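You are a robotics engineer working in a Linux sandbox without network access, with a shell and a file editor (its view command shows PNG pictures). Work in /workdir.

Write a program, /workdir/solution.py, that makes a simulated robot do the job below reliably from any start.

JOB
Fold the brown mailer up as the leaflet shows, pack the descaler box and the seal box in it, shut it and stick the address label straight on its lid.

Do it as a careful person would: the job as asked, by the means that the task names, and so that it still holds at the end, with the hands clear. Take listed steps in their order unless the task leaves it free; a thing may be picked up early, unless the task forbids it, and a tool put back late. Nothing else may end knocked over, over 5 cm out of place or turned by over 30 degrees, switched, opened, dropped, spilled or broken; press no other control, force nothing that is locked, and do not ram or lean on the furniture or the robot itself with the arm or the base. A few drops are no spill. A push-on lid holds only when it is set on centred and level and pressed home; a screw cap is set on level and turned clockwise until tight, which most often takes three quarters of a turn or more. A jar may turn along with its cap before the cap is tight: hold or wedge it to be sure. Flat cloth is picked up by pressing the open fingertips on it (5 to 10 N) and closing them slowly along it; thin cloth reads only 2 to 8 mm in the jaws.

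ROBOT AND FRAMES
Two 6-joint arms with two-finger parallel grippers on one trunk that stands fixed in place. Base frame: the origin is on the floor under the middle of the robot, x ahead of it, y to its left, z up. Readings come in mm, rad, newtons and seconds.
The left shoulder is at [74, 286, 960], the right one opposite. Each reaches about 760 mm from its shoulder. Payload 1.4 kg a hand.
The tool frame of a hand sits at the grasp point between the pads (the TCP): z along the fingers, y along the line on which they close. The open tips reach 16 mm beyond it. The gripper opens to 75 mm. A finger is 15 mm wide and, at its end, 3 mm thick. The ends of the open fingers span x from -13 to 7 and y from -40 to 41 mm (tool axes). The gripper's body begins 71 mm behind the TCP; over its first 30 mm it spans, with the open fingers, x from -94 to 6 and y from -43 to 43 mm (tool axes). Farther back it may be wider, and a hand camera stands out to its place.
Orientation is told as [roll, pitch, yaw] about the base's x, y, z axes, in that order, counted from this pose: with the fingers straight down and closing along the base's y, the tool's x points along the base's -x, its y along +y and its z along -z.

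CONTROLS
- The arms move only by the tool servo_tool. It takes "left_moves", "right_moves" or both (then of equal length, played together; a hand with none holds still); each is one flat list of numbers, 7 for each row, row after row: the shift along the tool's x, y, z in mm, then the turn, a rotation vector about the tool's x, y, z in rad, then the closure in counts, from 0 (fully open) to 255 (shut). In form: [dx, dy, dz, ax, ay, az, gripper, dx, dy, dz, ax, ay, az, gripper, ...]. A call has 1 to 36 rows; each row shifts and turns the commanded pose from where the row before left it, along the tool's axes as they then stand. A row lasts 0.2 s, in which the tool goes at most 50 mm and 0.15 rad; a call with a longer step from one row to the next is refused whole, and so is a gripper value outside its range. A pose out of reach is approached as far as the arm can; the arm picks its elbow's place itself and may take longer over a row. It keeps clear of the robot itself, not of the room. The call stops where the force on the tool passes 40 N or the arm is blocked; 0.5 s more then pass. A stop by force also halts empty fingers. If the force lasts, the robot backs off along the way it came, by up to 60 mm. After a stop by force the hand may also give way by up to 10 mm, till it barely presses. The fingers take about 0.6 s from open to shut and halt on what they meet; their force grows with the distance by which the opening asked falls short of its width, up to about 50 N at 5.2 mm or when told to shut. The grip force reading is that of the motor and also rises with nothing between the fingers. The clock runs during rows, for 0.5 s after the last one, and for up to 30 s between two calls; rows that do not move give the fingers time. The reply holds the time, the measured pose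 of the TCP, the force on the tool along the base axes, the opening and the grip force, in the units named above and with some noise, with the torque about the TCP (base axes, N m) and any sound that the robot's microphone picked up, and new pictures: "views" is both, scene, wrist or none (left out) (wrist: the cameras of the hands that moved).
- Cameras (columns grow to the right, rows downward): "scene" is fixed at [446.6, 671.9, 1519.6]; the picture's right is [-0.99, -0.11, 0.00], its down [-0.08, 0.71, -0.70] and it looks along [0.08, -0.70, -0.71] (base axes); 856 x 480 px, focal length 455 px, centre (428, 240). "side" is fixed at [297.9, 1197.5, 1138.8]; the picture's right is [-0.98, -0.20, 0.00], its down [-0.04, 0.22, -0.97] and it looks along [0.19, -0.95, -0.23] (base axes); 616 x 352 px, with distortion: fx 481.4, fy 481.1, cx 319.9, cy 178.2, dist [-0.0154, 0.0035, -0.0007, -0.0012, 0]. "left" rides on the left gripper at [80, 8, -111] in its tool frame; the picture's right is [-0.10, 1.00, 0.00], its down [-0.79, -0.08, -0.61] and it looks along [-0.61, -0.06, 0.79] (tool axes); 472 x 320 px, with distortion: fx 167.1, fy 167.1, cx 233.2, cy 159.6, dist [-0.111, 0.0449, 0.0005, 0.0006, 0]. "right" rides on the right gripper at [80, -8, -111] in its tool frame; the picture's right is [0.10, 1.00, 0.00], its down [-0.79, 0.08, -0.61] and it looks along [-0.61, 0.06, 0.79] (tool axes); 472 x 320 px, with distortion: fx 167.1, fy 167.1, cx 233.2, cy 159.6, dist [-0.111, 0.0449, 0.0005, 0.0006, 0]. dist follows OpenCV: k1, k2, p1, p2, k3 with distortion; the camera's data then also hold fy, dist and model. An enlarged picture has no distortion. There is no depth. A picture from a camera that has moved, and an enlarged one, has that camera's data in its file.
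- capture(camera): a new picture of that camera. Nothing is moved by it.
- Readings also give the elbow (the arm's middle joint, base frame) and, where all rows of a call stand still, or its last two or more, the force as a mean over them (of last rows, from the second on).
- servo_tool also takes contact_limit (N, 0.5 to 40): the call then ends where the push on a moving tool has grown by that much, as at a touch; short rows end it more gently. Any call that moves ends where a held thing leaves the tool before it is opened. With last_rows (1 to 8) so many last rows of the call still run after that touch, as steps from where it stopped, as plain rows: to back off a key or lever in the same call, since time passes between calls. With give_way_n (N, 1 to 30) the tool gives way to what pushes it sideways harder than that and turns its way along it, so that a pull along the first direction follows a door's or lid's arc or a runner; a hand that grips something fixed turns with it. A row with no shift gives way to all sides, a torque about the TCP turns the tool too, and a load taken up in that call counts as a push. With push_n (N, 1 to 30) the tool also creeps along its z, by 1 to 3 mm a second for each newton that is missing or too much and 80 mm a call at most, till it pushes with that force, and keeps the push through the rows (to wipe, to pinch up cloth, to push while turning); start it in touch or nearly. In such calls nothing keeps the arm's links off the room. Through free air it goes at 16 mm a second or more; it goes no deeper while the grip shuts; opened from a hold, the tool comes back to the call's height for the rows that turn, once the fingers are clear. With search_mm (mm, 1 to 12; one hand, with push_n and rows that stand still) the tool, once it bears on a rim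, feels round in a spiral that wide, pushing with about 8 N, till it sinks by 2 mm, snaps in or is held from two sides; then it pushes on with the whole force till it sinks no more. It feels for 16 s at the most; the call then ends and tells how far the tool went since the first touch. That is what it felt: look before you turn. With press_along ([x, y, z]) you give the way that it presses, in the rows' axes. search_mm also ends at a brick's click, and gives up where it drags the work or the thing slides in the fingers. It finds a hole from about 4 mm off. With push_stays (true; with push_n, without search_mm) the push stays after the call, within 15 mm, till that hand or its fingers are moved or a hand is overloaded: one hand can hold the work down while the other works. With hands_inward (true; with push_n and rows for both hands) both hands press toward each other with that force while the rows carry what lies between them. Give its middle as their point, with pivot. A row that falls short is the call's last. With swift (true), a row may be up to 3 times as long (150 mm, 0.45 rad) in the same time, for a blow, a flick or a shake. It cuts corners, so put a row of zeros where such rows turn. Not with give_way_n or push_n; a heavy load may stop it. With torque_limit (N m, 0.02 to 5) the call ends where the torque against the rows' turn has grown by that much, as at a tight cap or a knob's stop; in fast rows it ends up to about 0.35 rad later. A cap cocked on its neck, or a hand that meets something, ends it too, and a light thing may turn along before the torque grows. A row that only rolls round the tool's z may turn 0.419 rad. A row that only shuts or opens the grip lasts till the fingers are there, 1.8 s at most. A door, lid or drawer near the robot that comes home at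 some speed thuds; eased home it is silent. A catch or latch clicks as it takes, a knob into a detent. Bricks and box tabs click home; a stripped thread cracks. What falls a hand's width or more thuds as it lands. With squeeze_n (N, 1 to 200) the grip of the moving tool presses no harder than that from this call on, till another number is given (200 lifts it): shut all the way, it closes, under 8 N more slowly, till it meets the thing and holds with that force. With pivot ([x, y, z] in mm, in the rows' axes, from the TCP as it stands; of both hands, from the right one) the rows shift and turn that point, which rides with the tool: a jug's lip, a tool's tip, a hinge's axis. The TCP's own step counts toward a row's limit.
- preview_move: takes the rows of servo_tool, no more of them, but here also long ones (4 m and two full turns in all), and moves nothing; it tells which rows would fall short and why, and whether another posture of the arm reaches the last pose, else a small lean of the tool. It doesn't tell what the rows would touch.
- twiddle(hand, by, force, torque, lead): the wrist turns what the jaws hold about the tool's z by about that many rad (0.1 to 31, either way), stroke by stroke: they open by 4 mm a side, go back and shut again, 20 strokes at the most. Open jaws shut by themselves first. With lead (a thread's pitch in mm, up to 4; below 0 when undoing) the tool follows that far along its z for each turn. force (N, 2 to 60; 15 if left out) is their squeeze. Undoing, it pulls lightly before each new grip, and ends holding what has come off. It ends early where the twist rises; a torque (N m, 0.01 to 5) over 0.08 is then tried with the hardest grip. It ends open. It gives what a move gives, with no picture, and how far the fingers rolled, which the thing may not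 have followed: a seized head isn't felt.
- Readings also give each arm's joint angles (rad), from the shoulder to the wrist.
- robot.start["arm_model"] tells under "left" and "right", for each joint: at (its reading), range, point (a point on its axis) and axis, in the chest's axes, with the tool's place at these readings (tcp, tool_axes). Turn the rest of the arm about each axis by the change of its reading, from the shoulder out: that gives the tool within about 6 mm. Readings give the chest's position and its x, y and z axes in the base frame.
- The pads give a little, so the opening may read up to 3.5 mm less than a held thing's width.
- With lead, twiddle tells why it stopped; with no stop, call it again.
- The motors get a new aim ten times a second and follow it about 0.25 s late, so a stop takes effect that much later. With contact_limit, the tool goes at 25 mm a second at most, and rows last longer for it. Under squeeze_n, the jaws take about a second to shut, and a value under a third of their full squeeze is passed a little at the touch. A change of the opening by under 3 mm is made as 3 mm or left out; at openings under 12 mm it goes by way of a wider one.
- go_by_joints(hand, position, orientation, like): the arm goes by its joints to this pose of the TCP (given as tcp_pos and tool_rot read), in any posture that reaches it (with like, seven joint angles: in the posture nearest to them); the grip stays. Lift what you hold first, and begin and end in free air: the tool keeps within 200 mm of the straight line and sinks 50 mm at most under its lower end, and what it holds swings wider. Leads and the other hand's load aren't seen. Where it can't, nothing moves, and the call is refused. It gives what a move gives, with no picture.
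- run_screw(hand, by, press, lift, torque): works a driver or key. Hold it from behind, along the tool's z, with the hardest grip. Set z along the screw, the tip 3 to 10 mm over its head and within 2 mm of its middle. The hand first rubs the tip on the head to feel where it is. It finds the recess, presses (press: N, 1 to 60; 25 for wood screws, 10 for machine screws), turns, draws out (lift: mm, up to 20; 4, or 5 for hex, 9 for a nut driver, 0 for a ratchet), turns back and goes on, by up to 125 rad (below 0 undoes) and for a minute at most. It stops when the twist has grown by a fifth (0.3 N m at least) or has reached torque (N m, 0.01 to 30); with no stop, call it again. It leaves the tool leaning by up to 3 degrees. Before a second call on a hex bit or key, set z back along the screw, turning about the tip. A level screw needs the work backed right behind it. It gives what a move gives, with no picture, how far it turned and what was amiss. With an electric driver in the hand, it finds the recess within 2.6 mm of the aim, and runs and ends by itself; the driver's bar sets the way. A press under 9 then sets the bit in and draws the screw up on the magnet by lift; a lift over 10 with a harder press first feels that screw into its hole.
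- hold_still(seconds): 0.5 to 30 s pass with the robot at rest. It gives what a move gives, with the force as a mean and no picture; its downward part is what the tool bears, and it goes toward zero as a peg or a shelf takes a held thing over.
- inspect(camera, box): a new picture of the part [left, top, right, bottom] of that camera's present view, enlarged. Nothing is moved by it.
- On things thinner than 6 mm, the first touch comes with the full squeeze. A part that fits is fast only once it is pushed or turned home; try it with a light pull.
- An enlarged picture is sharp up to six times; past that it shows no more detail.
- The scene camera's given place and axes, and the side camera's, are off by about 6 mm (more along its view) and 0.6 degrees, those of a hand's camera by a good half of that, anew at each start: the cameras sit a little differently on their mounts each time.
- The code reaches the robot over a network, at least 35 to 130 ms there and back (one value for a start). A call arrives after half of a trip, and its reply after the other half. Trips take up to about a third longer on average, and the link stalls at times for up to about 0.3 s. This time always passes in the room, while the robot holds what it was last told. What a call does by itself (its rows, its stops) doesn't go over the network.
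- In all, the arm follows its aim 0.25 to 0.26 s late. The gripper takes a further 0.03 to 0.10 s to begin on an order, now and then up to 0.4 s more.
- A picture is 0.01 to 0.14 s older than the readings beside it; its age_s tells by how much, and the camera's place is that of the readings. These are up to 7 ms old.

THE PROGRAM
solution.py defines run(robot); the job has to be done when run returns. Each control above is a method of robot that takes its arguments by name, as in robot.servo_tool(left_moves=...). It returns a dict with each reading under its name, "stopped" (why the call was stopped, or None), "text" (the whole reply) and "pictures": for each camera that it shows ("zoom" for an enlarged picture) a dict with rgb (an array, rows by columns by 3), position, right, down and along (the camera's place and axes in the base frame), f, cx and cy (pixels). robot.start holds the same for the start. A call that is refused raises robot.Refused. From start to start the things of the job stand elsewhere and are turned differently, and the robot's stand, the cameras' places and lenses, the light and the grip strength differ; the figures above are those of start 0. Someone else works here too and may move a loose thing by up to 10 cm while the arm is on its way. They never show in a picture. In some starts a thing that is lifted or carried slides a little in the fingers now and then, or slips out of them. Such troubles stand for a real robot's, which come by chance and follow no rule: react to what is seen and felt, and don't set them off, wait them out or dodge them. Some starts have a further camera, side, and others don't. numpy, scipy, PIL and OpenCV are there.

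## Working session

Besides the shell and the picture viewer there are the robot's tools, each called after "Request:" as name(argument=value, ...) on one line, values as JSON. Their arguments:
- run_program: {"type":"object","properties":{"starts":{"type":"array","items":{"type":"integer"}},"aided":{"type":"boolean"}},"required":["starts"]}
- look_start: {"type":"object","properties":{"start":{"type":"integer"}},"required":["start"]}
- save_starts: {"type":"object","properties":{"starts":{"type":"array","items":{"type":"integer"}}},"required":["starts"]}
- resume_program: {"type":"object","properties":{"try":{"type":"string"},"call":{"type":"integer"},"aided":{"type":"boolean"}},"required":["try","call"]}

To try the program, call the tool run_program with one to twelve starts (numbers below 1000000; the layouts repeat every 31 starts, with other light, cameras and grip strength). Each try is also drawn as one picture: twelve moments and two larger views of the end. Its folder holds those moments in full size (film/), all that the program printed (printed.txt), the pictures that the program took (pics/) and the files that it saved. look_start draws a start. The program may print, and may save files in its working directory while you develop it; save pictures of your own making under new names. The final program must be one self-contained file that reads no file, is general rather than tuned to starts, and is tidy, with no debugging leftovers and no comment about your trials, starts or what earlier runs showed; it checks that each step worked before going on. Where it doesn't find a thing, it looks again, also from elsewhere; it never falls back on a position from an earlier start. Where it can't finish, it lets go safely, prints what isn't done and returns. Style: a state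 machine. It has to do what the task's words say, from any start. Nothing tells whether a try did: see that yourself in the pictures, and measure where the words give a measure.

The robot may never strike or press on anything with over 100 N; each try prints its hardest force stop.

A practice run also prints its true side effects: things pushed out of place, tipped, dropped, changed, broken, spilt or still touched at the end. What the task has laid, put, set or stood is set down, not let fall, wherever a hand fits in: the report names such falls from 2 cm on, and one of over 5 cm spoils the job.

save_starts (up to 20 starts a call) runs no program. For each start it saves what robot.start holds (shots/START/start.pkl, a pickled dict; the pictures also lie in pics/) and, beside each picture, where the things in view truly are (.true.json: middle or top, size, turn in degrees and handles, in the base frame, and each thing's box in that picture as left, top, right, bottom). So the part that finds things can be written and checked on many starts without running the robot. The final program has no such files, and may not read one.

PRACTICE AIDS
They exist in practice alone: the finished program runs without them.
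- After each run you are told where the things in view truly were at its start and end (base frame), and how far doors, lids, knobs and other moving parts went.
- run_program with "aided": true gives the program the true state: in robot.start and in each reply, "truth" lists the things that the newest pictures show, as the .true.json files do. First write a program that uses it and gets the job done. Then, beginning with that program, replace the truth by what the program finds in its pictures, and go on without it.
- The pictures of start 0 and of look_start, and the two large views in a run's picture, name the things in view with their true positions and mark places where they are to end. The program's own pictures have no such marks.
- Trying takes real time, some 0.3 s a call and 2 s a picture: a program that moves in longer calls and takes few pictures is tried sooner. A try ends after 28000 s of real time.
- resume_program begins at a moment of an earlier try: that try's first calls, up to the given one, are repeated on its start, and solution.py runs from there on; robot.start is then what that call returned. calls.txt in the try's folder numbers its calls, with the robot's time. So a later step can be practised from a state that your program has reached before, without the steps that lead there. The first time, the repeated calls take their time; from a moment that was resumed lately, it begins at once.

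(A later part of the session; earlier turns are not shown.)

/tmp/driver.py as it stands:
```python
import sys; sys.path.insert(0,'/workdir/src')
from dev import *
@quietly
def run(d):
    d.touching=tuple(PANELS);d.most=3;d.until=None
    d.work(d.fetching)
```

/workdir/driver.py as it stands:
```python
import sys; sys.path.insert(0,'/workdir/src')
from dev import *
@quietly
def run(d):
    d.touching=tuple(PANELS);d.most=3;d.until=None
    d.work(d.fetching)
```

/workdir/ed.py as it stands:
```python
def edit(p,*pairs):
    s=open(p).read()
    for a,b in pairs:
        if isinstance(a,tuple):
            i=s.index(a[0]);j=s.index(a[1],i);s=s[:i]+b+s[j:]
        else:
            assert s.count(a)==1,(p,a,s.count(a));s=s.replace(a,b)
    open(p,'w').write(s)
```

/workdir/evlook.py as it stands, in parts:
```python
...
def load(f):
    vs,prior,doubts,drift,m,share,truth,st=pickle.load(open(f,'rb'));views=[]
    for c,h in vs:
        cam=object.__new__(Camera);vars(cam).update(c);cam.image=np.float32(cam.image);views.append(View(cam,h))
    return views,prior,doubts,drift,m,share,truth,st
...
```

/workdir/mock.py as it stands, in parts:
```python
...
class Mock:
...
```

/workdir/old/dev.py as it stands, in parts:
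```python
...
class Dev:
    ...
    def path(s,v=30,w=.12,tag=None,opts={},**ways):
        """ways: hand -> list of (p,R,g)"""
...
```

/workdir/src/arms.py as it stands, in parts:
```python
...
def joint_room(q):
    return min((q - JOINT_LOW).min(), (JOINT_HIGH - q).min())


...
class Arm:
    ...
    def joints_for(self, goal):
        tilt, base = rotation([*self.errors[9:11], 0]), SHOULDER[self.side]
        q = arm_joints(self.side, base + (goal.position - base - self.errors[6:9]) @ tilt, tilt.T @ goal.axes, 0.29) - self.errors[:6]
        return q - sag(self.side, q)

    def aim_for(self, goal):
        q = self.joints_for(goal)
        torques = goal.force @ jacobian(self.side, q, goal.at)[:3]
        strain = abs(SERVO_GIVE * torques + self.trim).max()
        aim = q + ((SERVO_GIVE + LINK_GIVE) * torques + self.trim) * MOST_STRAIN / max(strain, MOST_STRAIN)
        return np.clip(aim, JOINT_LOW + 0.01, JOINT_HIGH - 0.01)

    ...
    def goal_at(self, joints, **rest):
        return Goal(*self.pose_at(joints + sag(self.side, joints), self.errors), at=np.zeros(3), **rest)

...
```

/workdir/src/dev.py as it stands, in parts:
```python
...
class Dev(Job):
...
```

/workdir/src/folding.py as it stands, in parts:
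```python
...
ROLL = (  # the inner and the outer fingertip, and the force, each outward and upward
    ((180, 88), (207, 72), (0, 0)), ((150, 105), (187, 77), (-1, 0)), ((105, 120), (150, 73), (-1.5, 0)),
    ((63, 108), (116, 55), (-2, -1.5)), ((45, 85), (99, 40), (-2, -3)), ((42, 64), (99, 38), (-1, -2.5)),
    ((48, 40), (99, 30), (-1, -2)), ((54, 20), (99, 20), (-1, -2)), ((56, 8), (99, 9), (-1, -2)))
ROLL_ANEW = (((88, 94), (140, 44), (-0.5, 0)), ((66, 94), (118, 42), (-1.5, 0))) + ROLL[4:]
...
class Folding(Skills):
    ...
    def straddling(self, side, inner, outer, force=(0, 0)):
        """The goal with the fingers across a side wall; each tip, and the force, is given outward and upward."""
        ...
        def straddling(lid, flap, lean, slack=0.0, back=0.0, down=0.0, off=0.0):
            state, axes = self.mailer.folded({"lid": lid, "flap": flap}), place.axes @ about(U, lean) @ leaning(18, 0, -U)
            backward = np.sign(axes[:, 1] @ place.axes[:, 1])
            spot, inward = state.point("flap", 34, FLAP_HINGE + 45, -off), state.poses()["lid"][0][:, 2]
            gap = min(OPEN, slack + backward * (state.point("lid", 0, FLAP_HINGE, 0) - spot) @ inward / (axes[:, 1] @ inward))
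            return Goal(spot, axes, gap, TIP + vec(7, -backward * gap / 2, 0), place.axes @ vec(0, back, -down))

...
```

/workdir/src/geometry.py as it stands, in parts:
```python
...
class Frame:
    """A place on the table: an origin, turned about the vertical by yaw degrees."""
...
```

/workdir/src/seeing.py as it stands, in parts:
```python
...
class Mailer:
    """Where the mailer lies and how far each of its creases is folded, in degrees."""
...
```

```bash
cd /workdir && cut -c1-170 runs/130_start123/log.txt | tail -n +5 | head -50
```

```text
#22 MARK rolling_right_side t636 | 385,250,741 y-77 B?90 F?72 lfe=-1 LID?-4 rbe?87 rfe?80 RI?61 RO?51 RT?41 TF?1
checkpoint rolling_right_side2 call 22
#33 roll (88, 94) |r e2,-2,-2 F-1,0,-0 o2 | 385,251,742 y-78 B=90 F=89 lbe?-44 lfe=-1 LID?-4 rbe=87 rfe=86 RI=61 RO=49 RT=41 TF?1
#34 roll (66, 94) |r e1,-1,1 F-3,1,-1 o6 g72.0 | 385,251,742 y-78 B=90 F=89 lbe?-44 lfe=-1 LID?-4 rbe=87 rfe=87 RI=61 RO=64 RT=41 TF?1
#35 roll (45, 85) |r e7,-14,-25 F-1,0,-1 o3 g72.0 | 385,251,742 y-78 B=90 F=89 lbe?-44 lfe=-1 LID?-4 rbe=87 rfe=87 RI=61 RO=53 RT=41 TF?1
Trouble in rolling right side: the right hand was caught in rolling the wall
#35 TROUBLE the right hand was caught in rolling the wall ['129, in rolling_right_side']
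#35 trouble |l e1,-1,-2 F-0,-0,-15 o28 g2.4 |r e7,-14,-25 F-1,0,-1 o3 g72.0 | 385,251,742 y-78 B=90 F=89 lbe?-44 lfe=-1 LID?-4 rbe=87 rfe=87 RI=61 RO=53 RT=41 TF?1
#45   seen q0.59 [390.5 245.9] -78.1  | 385,251,741 y-78 B?89 F?72 lbe?-44 lfe=-1 LID?-4 rbe?86 rfe?80 RI?61 RO?50 RT?40 TF?1
#50   seen q0.80 [390.5 246. ] -78.1 front=73 back=88 ro=48 rr=70 ri=35 | 385,251,741 y-78 B=89 F=72 lbe?-44 lfe=-1 LID=-4 rbe=86 rfe=80 RI=61 RO?50 RT=40 TF=1
#52   seen q0.78 [390.5 246. ] -78.1 front=73 back=88 ro=47 rr=71 ri=34 | 385,251,741 y-78 B=89 F=72 lbe?-44 lfe=-1 LID=-4 rbe=86 rfe=80 RI=61 RO?50 RT=40 TF=1
#53 MARK rolling_right_side t704 | 385,251,741 y-78 B?89 F?72 lbe?-44 lfe=-1 LID?-4 rbe?86 rfe?80 RI?61 RO?50 RT?40 TF?1
checkpoint rolling_right_side3 call 53
#64 roll (88, 94) |r e0,-3,-2 F-1,1,-0 o2 | 386,250,742 y-78 B=89 F=89 lbe?-44 lfe=-1 LID?-4 rbe=86 rfe=86 RI=61 RO=49 RT=40 TF?1
#65 roll (66, 94) |r e0,-1,1 F-3,1,-1 o6 g72.0 | 386,250,742 y-78 B=89 F=89 lbe?-44 lfe=-1 LID?-4 rbe=87 rfe=88 RI=61 RO=66 RT=40 TF?1
#66 roll (45, 85) |r e8,-11,-25 F-2,0,-1 o6 g72.0 | 386,250,742 y-78 B=89 F=89 lbe?-44 lfe=-1 LID?-4 rbe=86 rfe=87 RI=61 RO=55 RT=41 TF?1
Trouble in rolling right side: the right hand was caught in rolling the wall
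#66 TROUBLE the right hand was caught in rolling the wall ['129, in rolling_right_side']
#66 trouble |l e1,-0,-2 F0,-0,-15 o28 g2.4 |r e8,-11,-25 F-2,0,-1 o6 g72.0 | 386,250,742 y-78 B=89 F=89 lbe?-44 lfe=-1 LID?-4 rbe=86 rfe=87 RI=61 RO=55 RT=41 TF?1
```

```bash
cd /workdir && grep -h "roll (" runs/122_start123/log.txt runs/122_start130/log.txt | cut -c1-60 | head -42; sed -n 22,36p runs/130_start123/calls.txt; grep -n "ROLL" -A1 src/folding.py | head -20
```

```text
#325 roll (180, 88) |r e-0,-0,-5 F0,-1,1 o4 | 383,250,742 y-
#326 roll (150, 105) |r e-2,0,3 F-1,0,-0 o6 | 383,250,742 y-
#327 roll (105, 120) |r e-1,-1,4 F-2,1,-1 o6 | 383,250,742 y
#328 roll (63, 108) |r e2,-4,-2 F-4,2,-3 o10 | 383,250,741 y
#329 roll (45, 85) |r e3,-4,-9 F-3,1,-3 o16 | 383,250,742 y-
#330 roll (42, 64) |r e1,-1,1 F-1,1,-3 o14 | 383,250,741 y-7
#331 roll (48, 40) |r e-0,1,4 F-1,1,-3 o12 g49.0 | 383,251,7
#332 roll (54, 20) |r e-1,3,11 F-2,2,-4 o20 | 383,251,741 y-
#333 roll (56, 8) |r e-2,4,6 F-2,2,-4 o22 | 383,251,741 y-79
#443 roll (180, 88) |l e2,-0,-0 F-0,-0,1 o1 | 400,222,741 y-
#444 roll (150, 105) |l e-1,0,-0 F1,-0,-0 o6 | 400,222,742 y
#445 roll (105, 120) |l e1,-2,1 F2,1,-1 o5 | 400,222,741 y-8
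#446 roll (63, 108) |l e-1,-2,-4 F3,1,-2 o7 | 400,222,742 y-
#447 roll (45, 85) |l e-4,-0,-2 F4,2,-4 o12 | 400,221,741 y-
#448 roll (42, 64) |l e-4,2,-1 F2,-0,-2 o11 | 400,221,741 y-
#449 roll (48, 40) |l e-2,1,3 F2,1,-3 o11 | 400,221,741 y-83
#450 roll (54, 20) |l e-2,2,2 F2,1,-3 o13 | 400,221,741 y-83
#451 roll (56, 8) |l e-5,3,-0 F2,-0,-1 o15 g40.1 | 400,220,7
#406 roll (180, 88) |r e-3,-2,-4 F1,-1,2 o3 | 386,244,742 y-
#407 roll (150, 105) |r e2,1,-1 F-1,-0,0 o8 | 386,244,742 y-
#408 roll (105, 120) |r e-1,1,7 F-2,0,-1 o7 | 386,244,742 y-
#409 roll (63, 108) |r e2,-3,-4 F-3,1,-2 o11 | 386,244,741 y
#410 roll (45, 85) |r e2,-3,-7 F-2,0,-3 o18 | 386,244,741 y-
#411 roll (42, 64) |r e2,-1,-1 F-1,1,-3 o14 | 386,244,741 y-
#412 roll (48, 40) |r e2,1,4 F-2,1,-3 o12 | 386,245,741 y-78
#413 roll (54, 20) |r e1,3,4 F-1,0,-3 o15 | 386,245,741 y-78
#414 roll (56, 8) |r e1,2,1 F-1,0,-2 o14 | 386,245,741 y-78 
#518 roll (180, 88) |l e0,-0,1 F0,0,0 o1 | 403,223,742 y-84 
#519 roll (150, 105) |l e-0,-1,-0 F1,1,-0 o5 | 403,223,742 y
#520 roll (105, 120) |l e2,-2,1 F2,1,-0 o4 | 403,223,742 y-8
#521 roll (63, 108) |l e-2,-2,-2 F4,2,-2 o6 | 403,223,742 y-
#522 roll (45, 85) |l e-4,0,-1 F5,3,-4 o12 | 403,222,741 y-8
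#523 roll (42, 64) |l e-3,2,-1 F2,1,-3 o10 | 403,222,741 y-8
#524 roll (48, 40) |l e-3,1,3 F3,2,-6 o12 | 404,221,741 y-84
#525 roll (54, 20) |l e-2,2,4 F2,3,-8 o14 | 404,221,741 y-84
#526 roll (56, 8) |l e-2,2,1 F2,2,-6 o14 | 404,221,741 y-84 
22 37.4 s servo_tool
23 38.5 s hold_still
24 38.6 s capture
25 41.8 s servo_tool
26 42.9 s hold_still
27 43.0 s capture
28 46.2 s servo_tool
29 47.3 s hold_still
30 47.4 s capture
31 50.6 s servo_tool
32 51.7 s hold_still
33 51.8 s capture
34 57.4 s servo_tool
35 58.6 s hold_still
36 58.7 s capture
6:ROLLING_SPOT, LEFT_SIDE_SPOT = Frame(388, 250, -78), Frame(410, 225, -84)
7-HOLD_DOWN, EAR_IS_IN, WING_IS_IN, LID_IS_TUCKED = 15.0, 25.0, 72.0, 72.0
--
17:ROLL = (  # the inner and the outer fingertip, and the force, each outward and upward
18-    ((180, 88), (207, 72), (0, 0)), ((150, 105), (187, 77), (-1, 0)), ((105, 120), (150, 73), (-1.5, 0)),
--
21:ROLL_ANEW = (((88, 94), (140, 44), (-0.5, 0)), ((66, 94), (118, 42), (-1.5, 0))) + ROLL[4:]
22-SEATING = ((3, 14), (3, 16), (4.5, 15), (2, 18), (6, 15), (3, 18), (4.5, 18))  # the fingertip's force outward and the palm's downward
--
433:            start, path = self.straddling(side, edge + (25, -21), edge + (48, -32)), ((edge + (2, -21), edge + (27, -34), (0, 0)), *ROLL)
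434-        else:
435:            start, path = self.straddling(side, (102, 95), (156, 46)), ROLL_ANEW
436-        self.swing(side, start.shifted(60 * Z))
```

```bash
cd /workdir && cat > /tmp/t.py <<'E'
import sys; sys.path.insert(0,'/workdir');sys.path.insert(0,'/workdir/src')
from mock import *
np.set_printoptions(precision=2,suppress=True)
job=Dev(Mock(0));job.dry=True
n,st,arms,ey=pickle.load(open('/workdir/runs/122_start123/cp_rolling_right_side.pkl','rb'))
arm=arms['right'];arm.trim=np.zeros(6);print(arm.errors)
for pl in (Frame(390.5,245.9,-78.1),Frame(388,250,-78)):
  job.mailer=Mailer(pl)
  for i,o,f in ROLL_ANEW[:2]+ROLL[2:]:
    g=job.straddling('right',i,o,f);q=arm.joints_for(g);a=arm.aim_for(g)
    print(i,q,a,'%.2f'%joint_room(q),(arm.goal_at(q).position-g.position).round(),(arm.goal_at(a).position-g.position).round())
w=pickle.load(open('/workdir/runs/130_start123/wrench.pkl','rb'))
for n,h,aim,j,wr in w:
    if h=='right' and 30<=n<=35: print(n,aim,j)
E
python3 /tmp/t.py
```

```text
[-0.01  0.02 -0.    0.02 -0.    0.04  3.22 -1.65 -0.64 -0.   -0.02  0.43  0.72  0.04 -0.    0.    0.  ]
(88, 94) [ 0.77  0.73  1.83 -0.36  1.79  0.86] [ 0.78  0.73  1.83 -0.36  1.8   0.86] 1.18 [-0. -0. -0.] [-1.  2.  2.]
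(66, 94) [ 0.81  0.77  1.78 -0.36  1.77  0.9 ] [ 0.82  0.77  1.77 -0.38  1.79  0.9 ] 1.16 [-0. -0. -0.] [-4.  7.  5.]
(105, 120) [ 0.74  0.65  1.88 -0.34  1.84  0.87] [ 0.74  0.65  1.87 -0.36  1.86  0.87] 1.18 [-0. -0. -0.] [-4.  6.  4.]
(63, 108) [ 0.81  0.74  1.76 -0.32  1.77  0.9 ] [ 0.83  0.75  1.77 -0.31  1.78  0.9 ] 1.16 [-0. -0. -0.] [-10.   1.  -9.]
(45, 85) [ 0.87  0.81  1.65 -0.22  1.68  0.87] [ 0.88  0.83  1.66 -0.18  1.69  0.86] 1.16 [-0. -0. -0.] [-16.  -7. -22.]
(42, 64) [0.93 0.88 1.41 0.12 1.49 0.77] [0.94 0.9  1.42 0.15 1.5  0.77] 0.92 [-0. -0. -0.] [-11.  -8. -17.]
(48, 40) [0.99 1.   1.17 0.38 1.3  0.71] [0.99 1.02 1.17 0.39 1.32 0.71] 0.68 [-0. -0. -0.] [ -9.  -3. -11.]
(54, 20) [1.03 1.16 0.89 0.61 1.15 0.67] [1.03 1.18 0.89 0.61 1.17 0.68] 0.40 [-0. -0. -0.] [ -8.  -0. -11.]
(56, 8) [1.03 1.2  0.87 0.6  1.13 0.67] [1.04 1.21 0.87 0.6  1.15 0.67] 0.38 [-0. -0. -0.] [ -8.   0. -11.]
(88, 94) [ 0.78  0.74  1.82 -0.36  1.78  0.87] [ 0.79  0.74  1.82 -0.36  1.79  0.87] 1.18 [-0. -0. -0.] [-1.  2.  2.]
(66, 94) [ 0.82  0.77  1.77 -0.36  1.76  0.9 ] [ 0.83  0.77  1.77 -0.37  1.78  0.91] 1.16 [-0. -0. -0.] [-4.  7.  5.]
(105, 120) [ 0.75  0.65  1.87 -0.34  1.83  0.87] [ 0.75  0.65  1.87 -0.36  1.85  0.87] 1.18 [-0. -0. -0.] [-4.  6.  4.]
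(63, 108) [ 0.82  0.75  1.76 -0.32  1.76  0.9 ] [ 0.84  0.75  1.76 -0.3   1.77  0.9 ] 1.15 [-0. -0. -0.] [-10.   1.  -9.]
(45, 85) [ 0.88  0.82  1.64 -0.22  1.68  0.88] [ 0.89  0.84  1.65 -0.17  1.68  0.87] 1.15 [-0. -0. -0.] [-15.  -7. -22.]
(42, 64) [0.94 0.88 1.4  0.13 1.49 0.78] [0.95 0.9  1.41 0.16 1.49 0.77] 0.91 [-0. -0. -0.] [-11.  -8. -17.]
(48, 40) [0.99 1.01 1.15 0.39 1.3  0.72] [1.   1.03 1.15 0.4  1.32 0.72] 0.66 [-0. -0. -0.] [ -9.  -3. -11.]
(54, 20) [1.04 1.18 0.86 0.63 1.15 0.68] [1.04 1.19 0.86 0.63 1.17 0.68] 0.37 [-0. -0. -0.] [ -8.  -0. -11.]
(56, 8) [1.04 1.21 0.84 0.62 1.12 0.67] [1.05 1.23 0.84 0.62 1.15 0.67] 0.35 [-0. -0. -0.] [ -8.   0. -11.]
30 [ 0.75  0.57  1.8  -0.14  1.8   0.82] [ 0.75  0.56  1.8  -0.14  1.8   0.82]
31 [ 0.75  0.7   1.85 -0.33  1.8   0.82] [ 0.75  0.7   1.84 -0.32  1.79  0.82]
32 [ 0.75  0.71  1.86 -0.33  1.8   0.83] [ 0.75  0.7   1.85 -0.33  1.79  0.82]
33 [ 0.77  0.74  1.83 -0.37  1.81  0.86] [ 0.77  0.73  1.84 -0.35  1.8   0.86]
34 [ 0.81  0.78  1.77 -0.38  1.8   0.9 ] [ 0.81  0.77  1.78 -0.37  1.79  0.89]
```

```bash
cd /workdir && cat > /tmp/e.py <<'E'
from ed import edit
edit('src/folding.py',('''ROLL_ANEW = (((88, 94), (140, 44), (-0.5, 0)), ((66, 94), (118, 42), (-1.5, 0))) + ROLL[4:]
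''','''ROLL_ANEW = (((88, 94), (138, 46), (-1, 0.5)), ((62, 96), (116, 54), (-2.5, 0.5)), ((45, 88), (99, 54), (-3, 0)),
             ((42, 64), (99, 46), (-2.5, -0.5)), ((48, 40), (99, 32), (-1.5, -1.5)), *ROLL[7:])
'''))
E
PYTHONPATH=. python3 /tmp/e.py
```

```text
(no output)
```

Request:
resume_program(try="121_start123", call=352, aided=true)

```text
start 123: the program ran to its end; ended at 700 s after 64 calls; force stops 0; side effects: sp box front is still touched; picture: runs/131_start123/film.png
truly, at the start (base frame, mm): brown mailer middle [379.0, 241.0, 741.0], turned -41.0 degrees; descaler box middle [391.0, -250.0, 762.0], turned -35.0 degrees; brown mailer inside top [381.0, 244.0, 743.0], turned -41.0 degrees; seal box middle [440.0, -181.0, 761.0], turned -35.0 degrees; address label middle [496.0, -101.0, 827.0], turned -35.0 degrees; brown mailer front wall middle [318.0, 170.0, 741.0], turned to 0.0 degrees (shut 90.0, open 0.0); brown mailer left outer wall middle [280.0, 326.0, 741.0], turned to 0.0 degrees (shut 90.0, open 0.0); brown mailer back wall middle [440.0, 311.0, 741.0], turned to -0.0 degrees (shut 90.0, open 0.0); brown mailer left front ear middle [226.0, 251.0, 741.0], turned to -0.0 degrees (shut 90.0, open 0.0); brown mailer right outer wall middle [477.0, 156.0, 741.0], turned to 0.0 degrees (shut 90.0, open 0.0); brown mailer right front ear middle [412.0, 91.0, 741.0], turned to -0.0 degrees (shut 90.0, open 0.0); brown mailer left wall top middle [254.0, 348.0, 741.0], turned to 0.0 degrees (shut 90.0, open 0.0); brown mailer left back ear middle [346.0, 390.0, 741.0], turned to 0.0 degrees (shut 90.0, open 0.0); brown mailer right back ear middle [531.0, 230.0, 741.0], turned to 0.0 degrees (shut 90.0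, open 0.0); brown mailer right wall top middle [504.0, 133.0, 741.0], turned to 0.0 degrees (shut 90.0, open 0.0); brown mailer left inner wall middle [228.0, 371.0, 741.0], turned to 0.0 degrees (shut 90.0, open 0.0)
truly, at the end (base frame, mm): brown mailer middle [388.0, 253.0, 742.0], turned -76.0 degrees; descaler box middle [391.0, -250.0, 762.0], turned -35.0 degrees; brown mailer inside top [392.0, 254.0, 743.0], turned -76.0 degrees; seal box middle [440.0, -181.0, 761.0], turned -35.0 degrees; address label middle [496.0, -101.0, 827.0], turned -35.0 degrees; brown mailer right wall top middle [411.0, 161.0, 805.0], turned to 80.6 degrees (shut 90.0, open 0.0); brown mailer right inner wall middle [410.0, 164.0, 775.0], turned to 98.7 degrees (shut 90.0, open 0.0); brown mailer right outer wall middle [412.0, 157.0, 773.0], turned to 89.6 degrees (shut 90.0, open 0.0); brown mailer front wall middle [328.0, 238.0, 773.0], turned to 89.4 degrees (shut 90.0, open 0.0); brown mailer right front ear middle [378.0, 153.0, 772.0], turned to 89.5 degrees (shut 90.0, open 0.0); brown mailer left front ear middle [299.0, 357.0, 772.0], turned to -1.1 degrees (shut 90.0, open 0.0); brown mailer right lid wing middle [478.0, 161.0, 865.0], turned to 0.0 degrees (shut 90.0, open 0.0); brown mailer left outer wall middle [357.0, 379.0, 742.0], turned to 0.4 degrees (shut 90.0, open 0.0); brown mailer lid middle [452.0, 269.0, 864.0], turned to -4.7 degrees (shut 90.0, open 0.0); brown mailer back wall middle [448.0, 268.0, 773.0], turned to 90.4 degrees (shut 90.0, open 0.0); brown mailer left wall top middle [349.0, 413.0, 742.0], turned to 0.8 degrees (shut 90.0, open 0.0)
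truly, parts that move: brown mailer front wall turns from 90 (shut) to 0 (open) degrees: 0 at the start, 0 to 89.9 on the way, 89.4 at the end; brown mailer left outer wall turns from 90 (shut) to 0 (open) degrees: 0 at the start, 0 to 0.5 on the way, 0.4 at the end; brown mailer back wall turns from 90 (shut) to 0 (open) degrees: -0 at the start, -0 to 91.1 on the way, 90.4 at the end; brown mailer left front ear turns from 90 (shut) to 0 (open) degrees: -0 at the start, -1.1 to -0 on the way, -1.1 at the end; brown mailer right outer wall turns from 90 (shut) to 0 (open) degrees: 0 at the start, 0 to 90.4 on the way, 89.6 at the end; brown mailer right front ear turns from 90 (shut) to 0 (open) degrees: -0 at the start, -0 to 90 on the way, 89.5 at the end; brown mailer left wall top turns from 90 (shut) to 0 (open) degrees: 0 at the start, 0 to 0.8 on the way, 0.8 at the end; brown mailer left back ear turns from 90 (shut) to 0 (open) degrees: 0 at the start, -44.1 to 0 on the way, -44.1 at the end
reached
folding_left_ears
```

```bash
cd /workdir && cut -c1-170 runs/131_start123/log.txt | tail -n +5 | head -50
```

```text
#22 MARK rolling_right_side t636 | 385,251,741 y-78 B?90 F?72 lfe=-1 LID?-4 rbe?87 rfe?80 RI?61 RO?52 RT?41 TF?1
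checkpoint rolling_right_side2 call 22
#33 roll (88, 94) |r e-2,-1,5 F-1,0,-0 o3 | 386,250,742 y-78 B=90 F=89 lbe?-44 lfe=-1 LID?-4 rbe=87 rfe=86 RI=61 RO=52 RT=41 TF?1
#34 roll (62, 96) |r e-5,-0,6 F-2,1,-1 o8 | 386,250,742 y-78 B=90 F=89 lbe?-44 lfe=-1 LID=-4 rbe=89 rfe=88 RI=61 RO=79 RT=41 TF?1
#35 roll (45, 88) |r e1,1,5 F-5,2,-3 o13 | 386,250,742 y-78 B=90 F=89 lbe?-44 lfe=-1 LID=-4 rbe=89 rfe=90 RI=61 RO=90 RT=41 TF?1
#36 roll (42, 64) |r e0,2,0 F-2,0,-2 o12 | 386,250,742 y-78 B=90 F=89 lbe?-44 lfe=-1 LID=-4 rbe=89 rfe=89 RI=61 RO=89 RT=41 TF?1
#37 roll (48, 40) |r e1,-3,-6 F-0,0,-2 o12 | 386,251,742 y-78 B=90 F=89 lbe?-44 lfe=-1 LID?-4 rbe=89 rfe=89 RI=84 RO=85 RT=51 TF?1
#38 roll (54, 20) |r e2,-6,-8 F1,-0,-1 o10 | 386,251,742 y-78 B=90 F=89 lbe?-44 lfe=-1 LID?-4 rbe=89 rfe=89 RI=92 RO=86 RT=53 TF?1
#39 roll (56, 8) |r e2,-8,0 F-0,2,-3 o13 g41.5 | 386,251,741 y-77 B=90 F=89 lbe?-44 lfe=-1 LID?-4 rbe=89 rfe=89 RI=95 RO=87 RT=52 TF?1
#42 low |r e-0,-3,1 F-1,3,-4 o15 g41.5 | 388,252,741 y-77 B=90 F=89 lbe?-44 lfe=-1 LID?-4 rbe=89 rfe=89 RI=87 RO=89 RT=60 TF?1
#43 close 65 |r e-0,-2,0 F-1,3,-3 o11 | 388,252,741 y-76 B=90 F=89 lbe?-44 lfe=-1 LID?-4 rbe=90 rfe=90 RI=94 RO=90 RT=62 TF?1
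#44 close 74 |r e-1,2,1 F-1,3,-3 o9 g23.5 | 388,253,741 y-76 B=90 F=89 lbe?-44 lfe=-1 LID?-4 rbe=89 rfe=89 RI=99 RO=90 RT=68 TF?1
#45 close 82 |r e-2,3,1 F-1,2,-3 o9 | 389,253,741 y-76 B=90 F=89 lbe?-44 lfe=-1 LID?-4 rbe=90 rfe=90 RI=104 RO=90 RT=69 TF?1
#46 pinched [95. 15. 11.] |r e-4,4,3 F1,2,-2 o14 g8.6 |l e-1,1,-2 F0,-0,-15 o29 g2.4 | 389,254,742 y-76 t1 B=90 F=89 lbe?-44 lfe=-1 LID?-4 rbe=89 rfe=89 RI=112 RO=90 RT=6
#49 shut 3 g21.6 |r e-3,-5,-6 F3,0,1 o26 | 388,253,742 y-76 B=90 F=89 lbe?-44 lfe=-1 LID?-4 rbe=89 rfe=89 RI=112 RO=90 RT=65 TF?1
#50 palm 9 g21.6 0 |r e-3,-5,3 F4,2,-10 o77 | 388,253,741 y-76 B=90 F=89 lbe?-44 lfe=-1 LID?-4 rbe=89 rfe=89 RI=108 RO=89 RT=69 TF?1
#51 palm 14 g21.6 0 |r e-3,-5,2 F4,1,-15 o106 | 388,253,741 y-76 B=90 F=89 lbe?-44 lfe=-1 LID?-4 rbe=89 rfe=89 RI=108 RO=89 RT=69 TF?1
#52 palm 14 g21.6 0 |r e-3,-5,2 F4,1,-15 o106 | 388,253,741 y-76 B=90 F=89 lbe?-44 lfe=-1 LID?-4 rbe=89 rfe=89 RI=108 RO=89 RT=69 TF?1
#55 shut 3 g21.8 |r e-1,-3,0 F3,0,-0 o25 | 388,253,741 y-76 B=90 F=89 lbe?-44 lfe=-1 LID?-4 rbe=89 rfe=89 RI=112 RO=90 RT=67 TF?1
#56 palm 9 g21.6 0 |r e-1,-3,3 F4,1,-9 o76 | 388,253,742 y-76 B=90 F=89 lbe?-44 lfe=-1 LID?-4 rbe=89 rfe=89 RI=103 RO=89 RT=76 TF?1
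   #57 extra {'heard': 'click, click'}
#57 palm 16 g21.6 2 |r e-1,-4,1 F4,1,-16 o116 | 388,253,741 y-76 B=90 F=89 lbe?-44 lfe=-1 LID?-4 rbe=89 rfe=89 RI=99 RO=89 RT=80 TF?1
#64   seen q0.56 [394.5 248.1] -76.5 lid=-3 ro=90 | 388,253,742 y-76 B=90 F=89 lbe?-44 lfe=-1 LID=-4 rbe?89 rfe=89 RI=98 RO=89 RT=80 TF?1
#64 MARK folding_left_ears t699 | 388,253,742 y-76 B=90 F=89 lbe?-44 lfe=-1 LID=-4 rbe?89 rfe=89 RI=98 RO=89 RT=80 TF?1
checkpoint folding_left_ears call 64
```

```bash
cd /workdir && cat > /tmp/e.py <<'E'
from ed import edit
edit('src/folding.py',('''SEATING = ((3, 14), (3, 16), (4.5, 15), (2, 18), (6, 15), (3, 18), (4.5, 18))''','''SEATING = ((4, 14), (5.5, 15), (3, 17), (7, 14), (4, 17), (5.5, 17), (2, 18))'''))
E
PYTHONPATH=. python3 /tmp/e.py; cp driver.py solution.py; python3 mock.py 7 2>&1 | grep -i 'seat\|done'; cp -r src old/src_132
```

```text
mock done []
```

Request:
run_program(starts=[126,136,137,138,139,140,141,142,143,144,145,146], aided=true)

```text
start 126: the program ran to its end; ended at 1706 s after 1063 calls; force stops 0; side effects: none; picture: runs/132_start126/film.png
truly, at the start (base frame, mm): brown mailer middle [388.0, 267.0, 741.0], turned -88.0 degrees; descaler box middle [382.0, -234.0, 762.0], turned -39.0 degrees; brown mailer inside top [392.0, 267.0, 743.0], turned -88.0 degrees; seal box middle [436.0, -168.0, 761.0], turned -39.0 degrees; address label middle [498.0, -93.0, 827.0], turned -39.0 degrees; brown mailer right front ear middle [301.0, 141.0, 741.0], turned to -0.0 degrees (shut 90.0, open 0.0); brown mailer right outer wall middle [393.0, 137.0, 741.0], turned to 0.0 degrees (shut 90.0, open 0.0); brown mailer right wall top middle [394.0, 102.0, 741.0], turned to 0.0 degrees (shut 90.0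, open 0.0); brown mailer front wall middle [295.0, 263.0, 741.0], turned to 0.0 degrees (shut 90.0, open 0.0); brown mailer right inner wall middle [396.0, 68.0, 741.0], turned to 0.0 degrees (shut 90.0, open 0.0); brown mailer right back ear middle [484.0, 148.0, 741.0], turned to 0.0 degrees (shut 90.0, open 0.0); brown mailer back wall middle [481.0, 270.0, 741.0], turned to -0.0 degrees (shut 90.0, open 0.0); brown mailer left front ear middle [291.0, 385.0, 741.0], turned to -0.0 degrees (shut 90.0, open 0.0); brown mailer left outer wall middle [382.0, 396.0, 741.0], turned to 0.0 degrees (shut 90.0, open 0.0); label feeder middle [522.0, -63.0, 789.0], turned -39.0 degrees; brown mailer right lid wing middle [577.0, 164.0, 741.0], turned to 0.0 degrees (shut 90.0, open 0.0)
truly, at the end (base frame, mm): brown mailer middle [359.0, 192.0, 741.0], turned -85.0 degrees; descaler box middle [368.0, 222.0, 753.0], turned 2.0 degrees; brown mailer inside top [363.0, 193.0, 743.0], turned -85.0 degrees; seal box middle [375.0, 155.0, 752.0], turned -5.0 degrees; address label middle [362.0, 180.0, 804.0], turned 94.0 degrees
truly, parts that move: brown mailer right front ear turns from 90 (shut) to 0 (open) degrees: -0 at the start, -3.4 to 150.9 on the way, 89.6 at the end; brown mailer right outer wall turns from 90 (shut) to 0 (open) degrees: 0 at the start, -0.3 to 90.4 on the way, 89.7 at the end; brown mailer right wall top turns from 90 (shut) to 0 (open) degrees: 0 at the start, 0 to 80.8 on the way, 78 at the end; brown mailer front wall turns from 90 (shut) to 0 (open) degrees: 0 at the start, 0 to 136.5 on the way, 89.4 at the end; brown mailer right inner wall turns from 90 (shut) to 0 (open) degrees: 0 at the start, 0 to 112.1 on the way, 101.2 at the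 end; brown mailer right back ear turns from 90 (shut) to 0 (open) degrees: 0 at the start, -78.8 to 146.8 on the way, 89.6 at the end; brown mailer back wall turns from 90 (shut) to 0 (open) degrees: -0 at the start, -0 to 163 on the way, 91 at the end; brown mailer left front ear turns from 90 (shut) to 0 (open) degrees: -0 at the start, -3.4 to 152.5 on the way, 89.5 at the end
reached
checking
#516 rolling_left_side: the left tabs did not click
#609 rolling_left_side: the left tabs did not click

start 136: the program ran to its end; ended at 948 s after 581 calls; force stops 0; side effects: sp box front is still touched; sp box right inner is still touched; picture: runs/132_start136/film.png
truly, at the start (base frame, mm): brown mailer middle [445.0, 217.0, 741.0], turned -63.0 degrees; descaler box middle [547.0, -205.0, 762.0], turned -62.0 degrees; brown mailer inside top [448.0, 219.0, 743.0], turned -63.0 degrees; seal box middle [621.0, -164.0, 761.0], turned -62.0 degrees; address label middle [708.0, -118.0, 827.0], turned -62.0 degrees; brown mailer front wall middle [362.0, 174.0, 741.0], turned to 0.0 degrees (shut 90.0, open 0.0); brown mailer left front ear middle [307.0, 283.0, 741.0], turned to -0.0 degrees (shut 90.0, open 0.0); brown mailer right front ear middle [420.0, 66.0, 741.0], turned to -0.0 degrees (shut 90.0, open 0.0); brown mailer left outer wall middle [385.0, 332.0, 741.0], turned to 0.0 degrees (shut 90.0, open 0.0); brown mailer right outer wall middle [505.0, 101.0, 741.0], turned to 0.0 degrees (shut 90.0, open 0.0); brown mailer left wall top middle [369.0, 363.0, 741.0], turned to 0.0 degrees (shut 90.0, open 0.0); brown mailer right wall top middle [521.0, 70.0, 741.0], turned to 0.0 degrees (shut 90.0, open 0.0); brown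 mailer left inner wall middle [353.0, 394.0, 741.0], turned to 0.0 degrees (shut 90.0, open 0.0); brown mailer back wall middle [527.0, 260.0, 741.0], turned to -0.0 degrees (shut 90.0, open 0.0); brown mailer right inner wall middle [536.0, 40.0, 741.0], turned to 0.0 degrees (shut 90.0, open 0.0); brown mailer left back ear middle [470.0, 368.0, 741.0], turned to 0.0 degrees (shut 90.0, open 0.0)
truly, at the end (base frame, mm): brown mailer middle [401.0, 238.0, 742.0], turned -83.0 degrees; descaler box middle [547.0, -205.0, 762.0], turned -62.0 degrees; brown mailer inside top [405.0, 238.0, 743.0], turned -83.0 degrees; seal box middle [621.0, -164.0, 761.0], turned -62.0 degrees; address label middle [708.0, -118.0, 827.0], turned -62.0 degrees; brown mailer right outer wall middle [413.0, 140.0, 773.0], turned to 89.9 degrees (shut 90.0, open 0.0); brown mailer right inner wall middle [412.0, 147.0, 776.0], turned to 108.8 degrees (shut 90.0, open 0.0); brown mailer right back ear middle [448.0, 148.0, 773.0], turned to 89.6 degrees (shut 90.0, open 0.0); brown mailer right wall top middle [413.0, 143.0, 806.0], turned to 69.5 degrees (shut 90.0, open 0.0); brown mailer right front ear middle [379.0, 139.0, 772.0], turned to 89.6 degrees (shut 90.0, open 0.0); brown mailer left front ear middle [324.0, 351.0, 772.0], turned to -1.1 degrees (shut 90.0, open 0.0); brown mailer front wall middle [340.0, 230.0, 773.0], turned to 89.7 degrees (shut 90.0, open 0.0); brown mailer left outer wall middle [384.0, 367.0, 742.0], turned to 0.2 degrees (shut 90.0, open 0.0); brown mailer back wall middle [464.0, 246.0, 773.0], turned to 86.8 degrees (shut 90.0, open 0.0); brown mailer right lid wing middle [484.0, 137.0, 865.0], turned to -0.1 degrees (shut 90.0, open 0.0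); brown mailer left wall top middle [380.0, 401.0, 742.0], turned to -0.1 degrees (shut 90.0, open 0.0)
truly, parts that move: brown mailer front wall turns from 90 (shut) to 0 (open) degrees: 0 at the start, 0 to 137.1 on the way, 89.7 at the end; brown mailer left front ear turns from 90 (shut) to 0 (open) degrees: -0 at the start, -4.5 to 1.4 on the way, -1.1 at the end; brown mailer right front ear turns from 90 (shut) to 0 (open) degrees: -0 at the start, -4.5 to 153.6 on the way, 89.6 at the end; brown mailer left outer wall turns from 90 (shut) to 0 (open) degrees: 0 at the start, -0.3 to 0.8 on the way, 0.2 at the end; brown mailer right outer wall turns from 90 (shut) to 0 (open) degrees: 0 at the start, 0 to 90.4 on the way, 89.9 at the end; brown mailer left wall top turns from 90 (shut) to 0 (open) degrees: 0 at the start, -0.2 to 0 on the way, -0.1 at the end; brown mailer right wall top turns from 90 (shut) to 0 (open) degrees: 0 at the start, 0 to 98.9 on the way, 69.5 at the end; brown mailer left inner wall turns from 90 (shut) to 0 (open) degrees: 0 at the start, -0.3 to 0 on the way, -0.2 at the end
reached
rolling_right_side
#398 rolling_right_side: the right tabs did not click
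#489 rolling_right_side: the right tabs did not click
#580 rolling_right_side: the right tabs did not click

start 137: the program ran to its end; ended at 1171 s after 707 calls; force stops 0; side effects: sp box right side is still touched; sp box right inner is still touched; picture: runs/132_start137/film.png
truly, at the start (base frame, mm): brown mailer middle [362.0, 130.0, 741.0], turned -71.0 degrees; descaler box middle [375.0, -413.0, 762.0], turned -8.0 degrees; brown mailer inside top [365.0, 131.0, 743.0], turned -71.0 degrees; seal box middle [386.0, -329.0, 761.0], turned -8.0 degrees; address label middle [399.0, -232.0, 827.0], turned -8.0 degrees; label feeder middle [404.0, -194.0, 789.0], turned -8.0 degrees; brown mailer right front ear middle [315.0, -16.0, 741.0], turned to -0.0 degrees (shut 90.0, open 0.0); brown mailer front wall middle [274.0, 99.0, 741.0], turned to 0.0 degrees (shut 90.0, open 0.0); service pack board middle [390.0, -299.0, 746.0], turned -8.0 degrees; brown mailer right outer wall middle [404.0, 7.0, 741.0], turned to 0.0 degrees (shut 90.0, open 0.0); brown mailer right wall top middle [416.0, -26.0, 741.0], turned to 0.0 degrees (shut 90.0, open 0.0); brown mailer right inner wall middle [427.0, -58.0, 741.0], turned to 0.0 degrees (shut 90.0, open 0.0); brown mailer left front ear middle [235.0, 215.0, 741.0], turned to -0.0 degrees (shut 90.0, open 0.0); brown mailer right back ear middle [489.0, 45.0, 741.0], turned to 0.0 degrees (shut 90.0, open 0.0); brown mailer back wall middle [449.0, 161.0, 741.0], turned to -0.0 degrees (shut 90.0, open 0.0); brown mailer left outer wall middle [319.0, 253.0, 741.0], turned to 0.0 degrees (shut 90.0, open 0.0)
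truly, at the end (base frame, mm): brown mailer middle [392.0, 231.0, 742.0], turned -84.0 degrees; descaler box middle [375.0, -413.0, 762.0], turned -8.0 degrees; brown mailer inside top [396.0, 231.0, 743.0], turned -84.0 degrees; seal box middle [386.0, -329.0, 761.0], turned -8.0 degrees; address label middle [399.0, -232.0, 827.0], turned -8.0 degrees; brown mailer left outer wall middle [382.0, 329.0, 773.0], turned to 89.9 degrees (shut 90.0, open 0.0); brown mailer left inner wall middle [383.0, 322.0, 776.0], turned to 109.3 degrees (shut 90.0, open 0.0); brown mailer right front ear middle [368.0, 133.0, 772.0], turned to 89.6 degrees (shut 90.0, open 0.0); brown mailer right inner wall middle [402.0, 140.0, 775.0], turned to 100.7 degrees (shut 90.0, open 0.0); brown mailer right outer wall middle [403.0, 133.0, 773.0], turned to 89.7 degrees (shut 90.0, open 0.0); brown mailer left back ear middle [416.0, 329.0, 772.0], turned to 89.6 degrees (shut 90.0, open 0.0); brown mailer left wall top middle [382.0, 326.0, 806.0], turned to 69.4 degrees (shut 90.0, open 0.0); brown mailer right wall top middle [402.0, 136.0, 805.0], turned to 79.6 degrees (shut 90.0, open 0.0); brown mailer left front ear middle [348.0, 322.0, 772.0], turned to 89.6 degrees (shut 90.0, open 0.0); brown mailer right back ear middle [436.0, 140.0, 772.0], turned to 89.6 degrees (shut 90.0, open 0.0); brown mailer front wall middle [331.0, 225.0, 773.0], turned to 89.2 degrees (shut 90.0, open 0.0)
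truly, parts that move: brown mailer right front ear turns from 90 (shut) to 0 (open) degrees: -0 at the start, -3.9 to 148.2 on the way, 89.6 at the end; brown mailer front wall turns from 90 (shut) to 0 (open) degrees: 0 at the start, 0 to 136.8 on the way, 89.2 at the end; brown mailer right outer wall turns from 90 (shut) to 0 (open) degrees: 0 at the start, 0 to 90.4 on the way, 89.7 at the end; brown mailer right wall top turns from 90 (shut) to 0 (open) degrees: 0 at the start, 0 to 81.3 on the way, 79.6 at the end; brown mailer right inner wall turns from 90 (shut) to 0 (open) degrees: 0 at the start, 0 to 112 on the way, 100.7 at the end; brown mailer left front ear turns from 90 (shut) to 0 (open) degrees: -0 at the start, -3.9 to 153.4 on the way, 89.6 at the end; brown mailer right back ear turns from 90 (shut) to 0 (open) degrees: 0 at the start, -78.8 to 147.6 on the way, 89.6 at the end; brown mailer back wall turns from 90 (shut) to 0 (open) degrees: -0 at the start, -0 to 163 on the way, 90 at the end
reached
rolling_left_side
#532 rolling_left_side: the left tabs did not click
#619 rolling_left_side: the left tabs did not click
#706 rolling_left_side: the left tabs did not click
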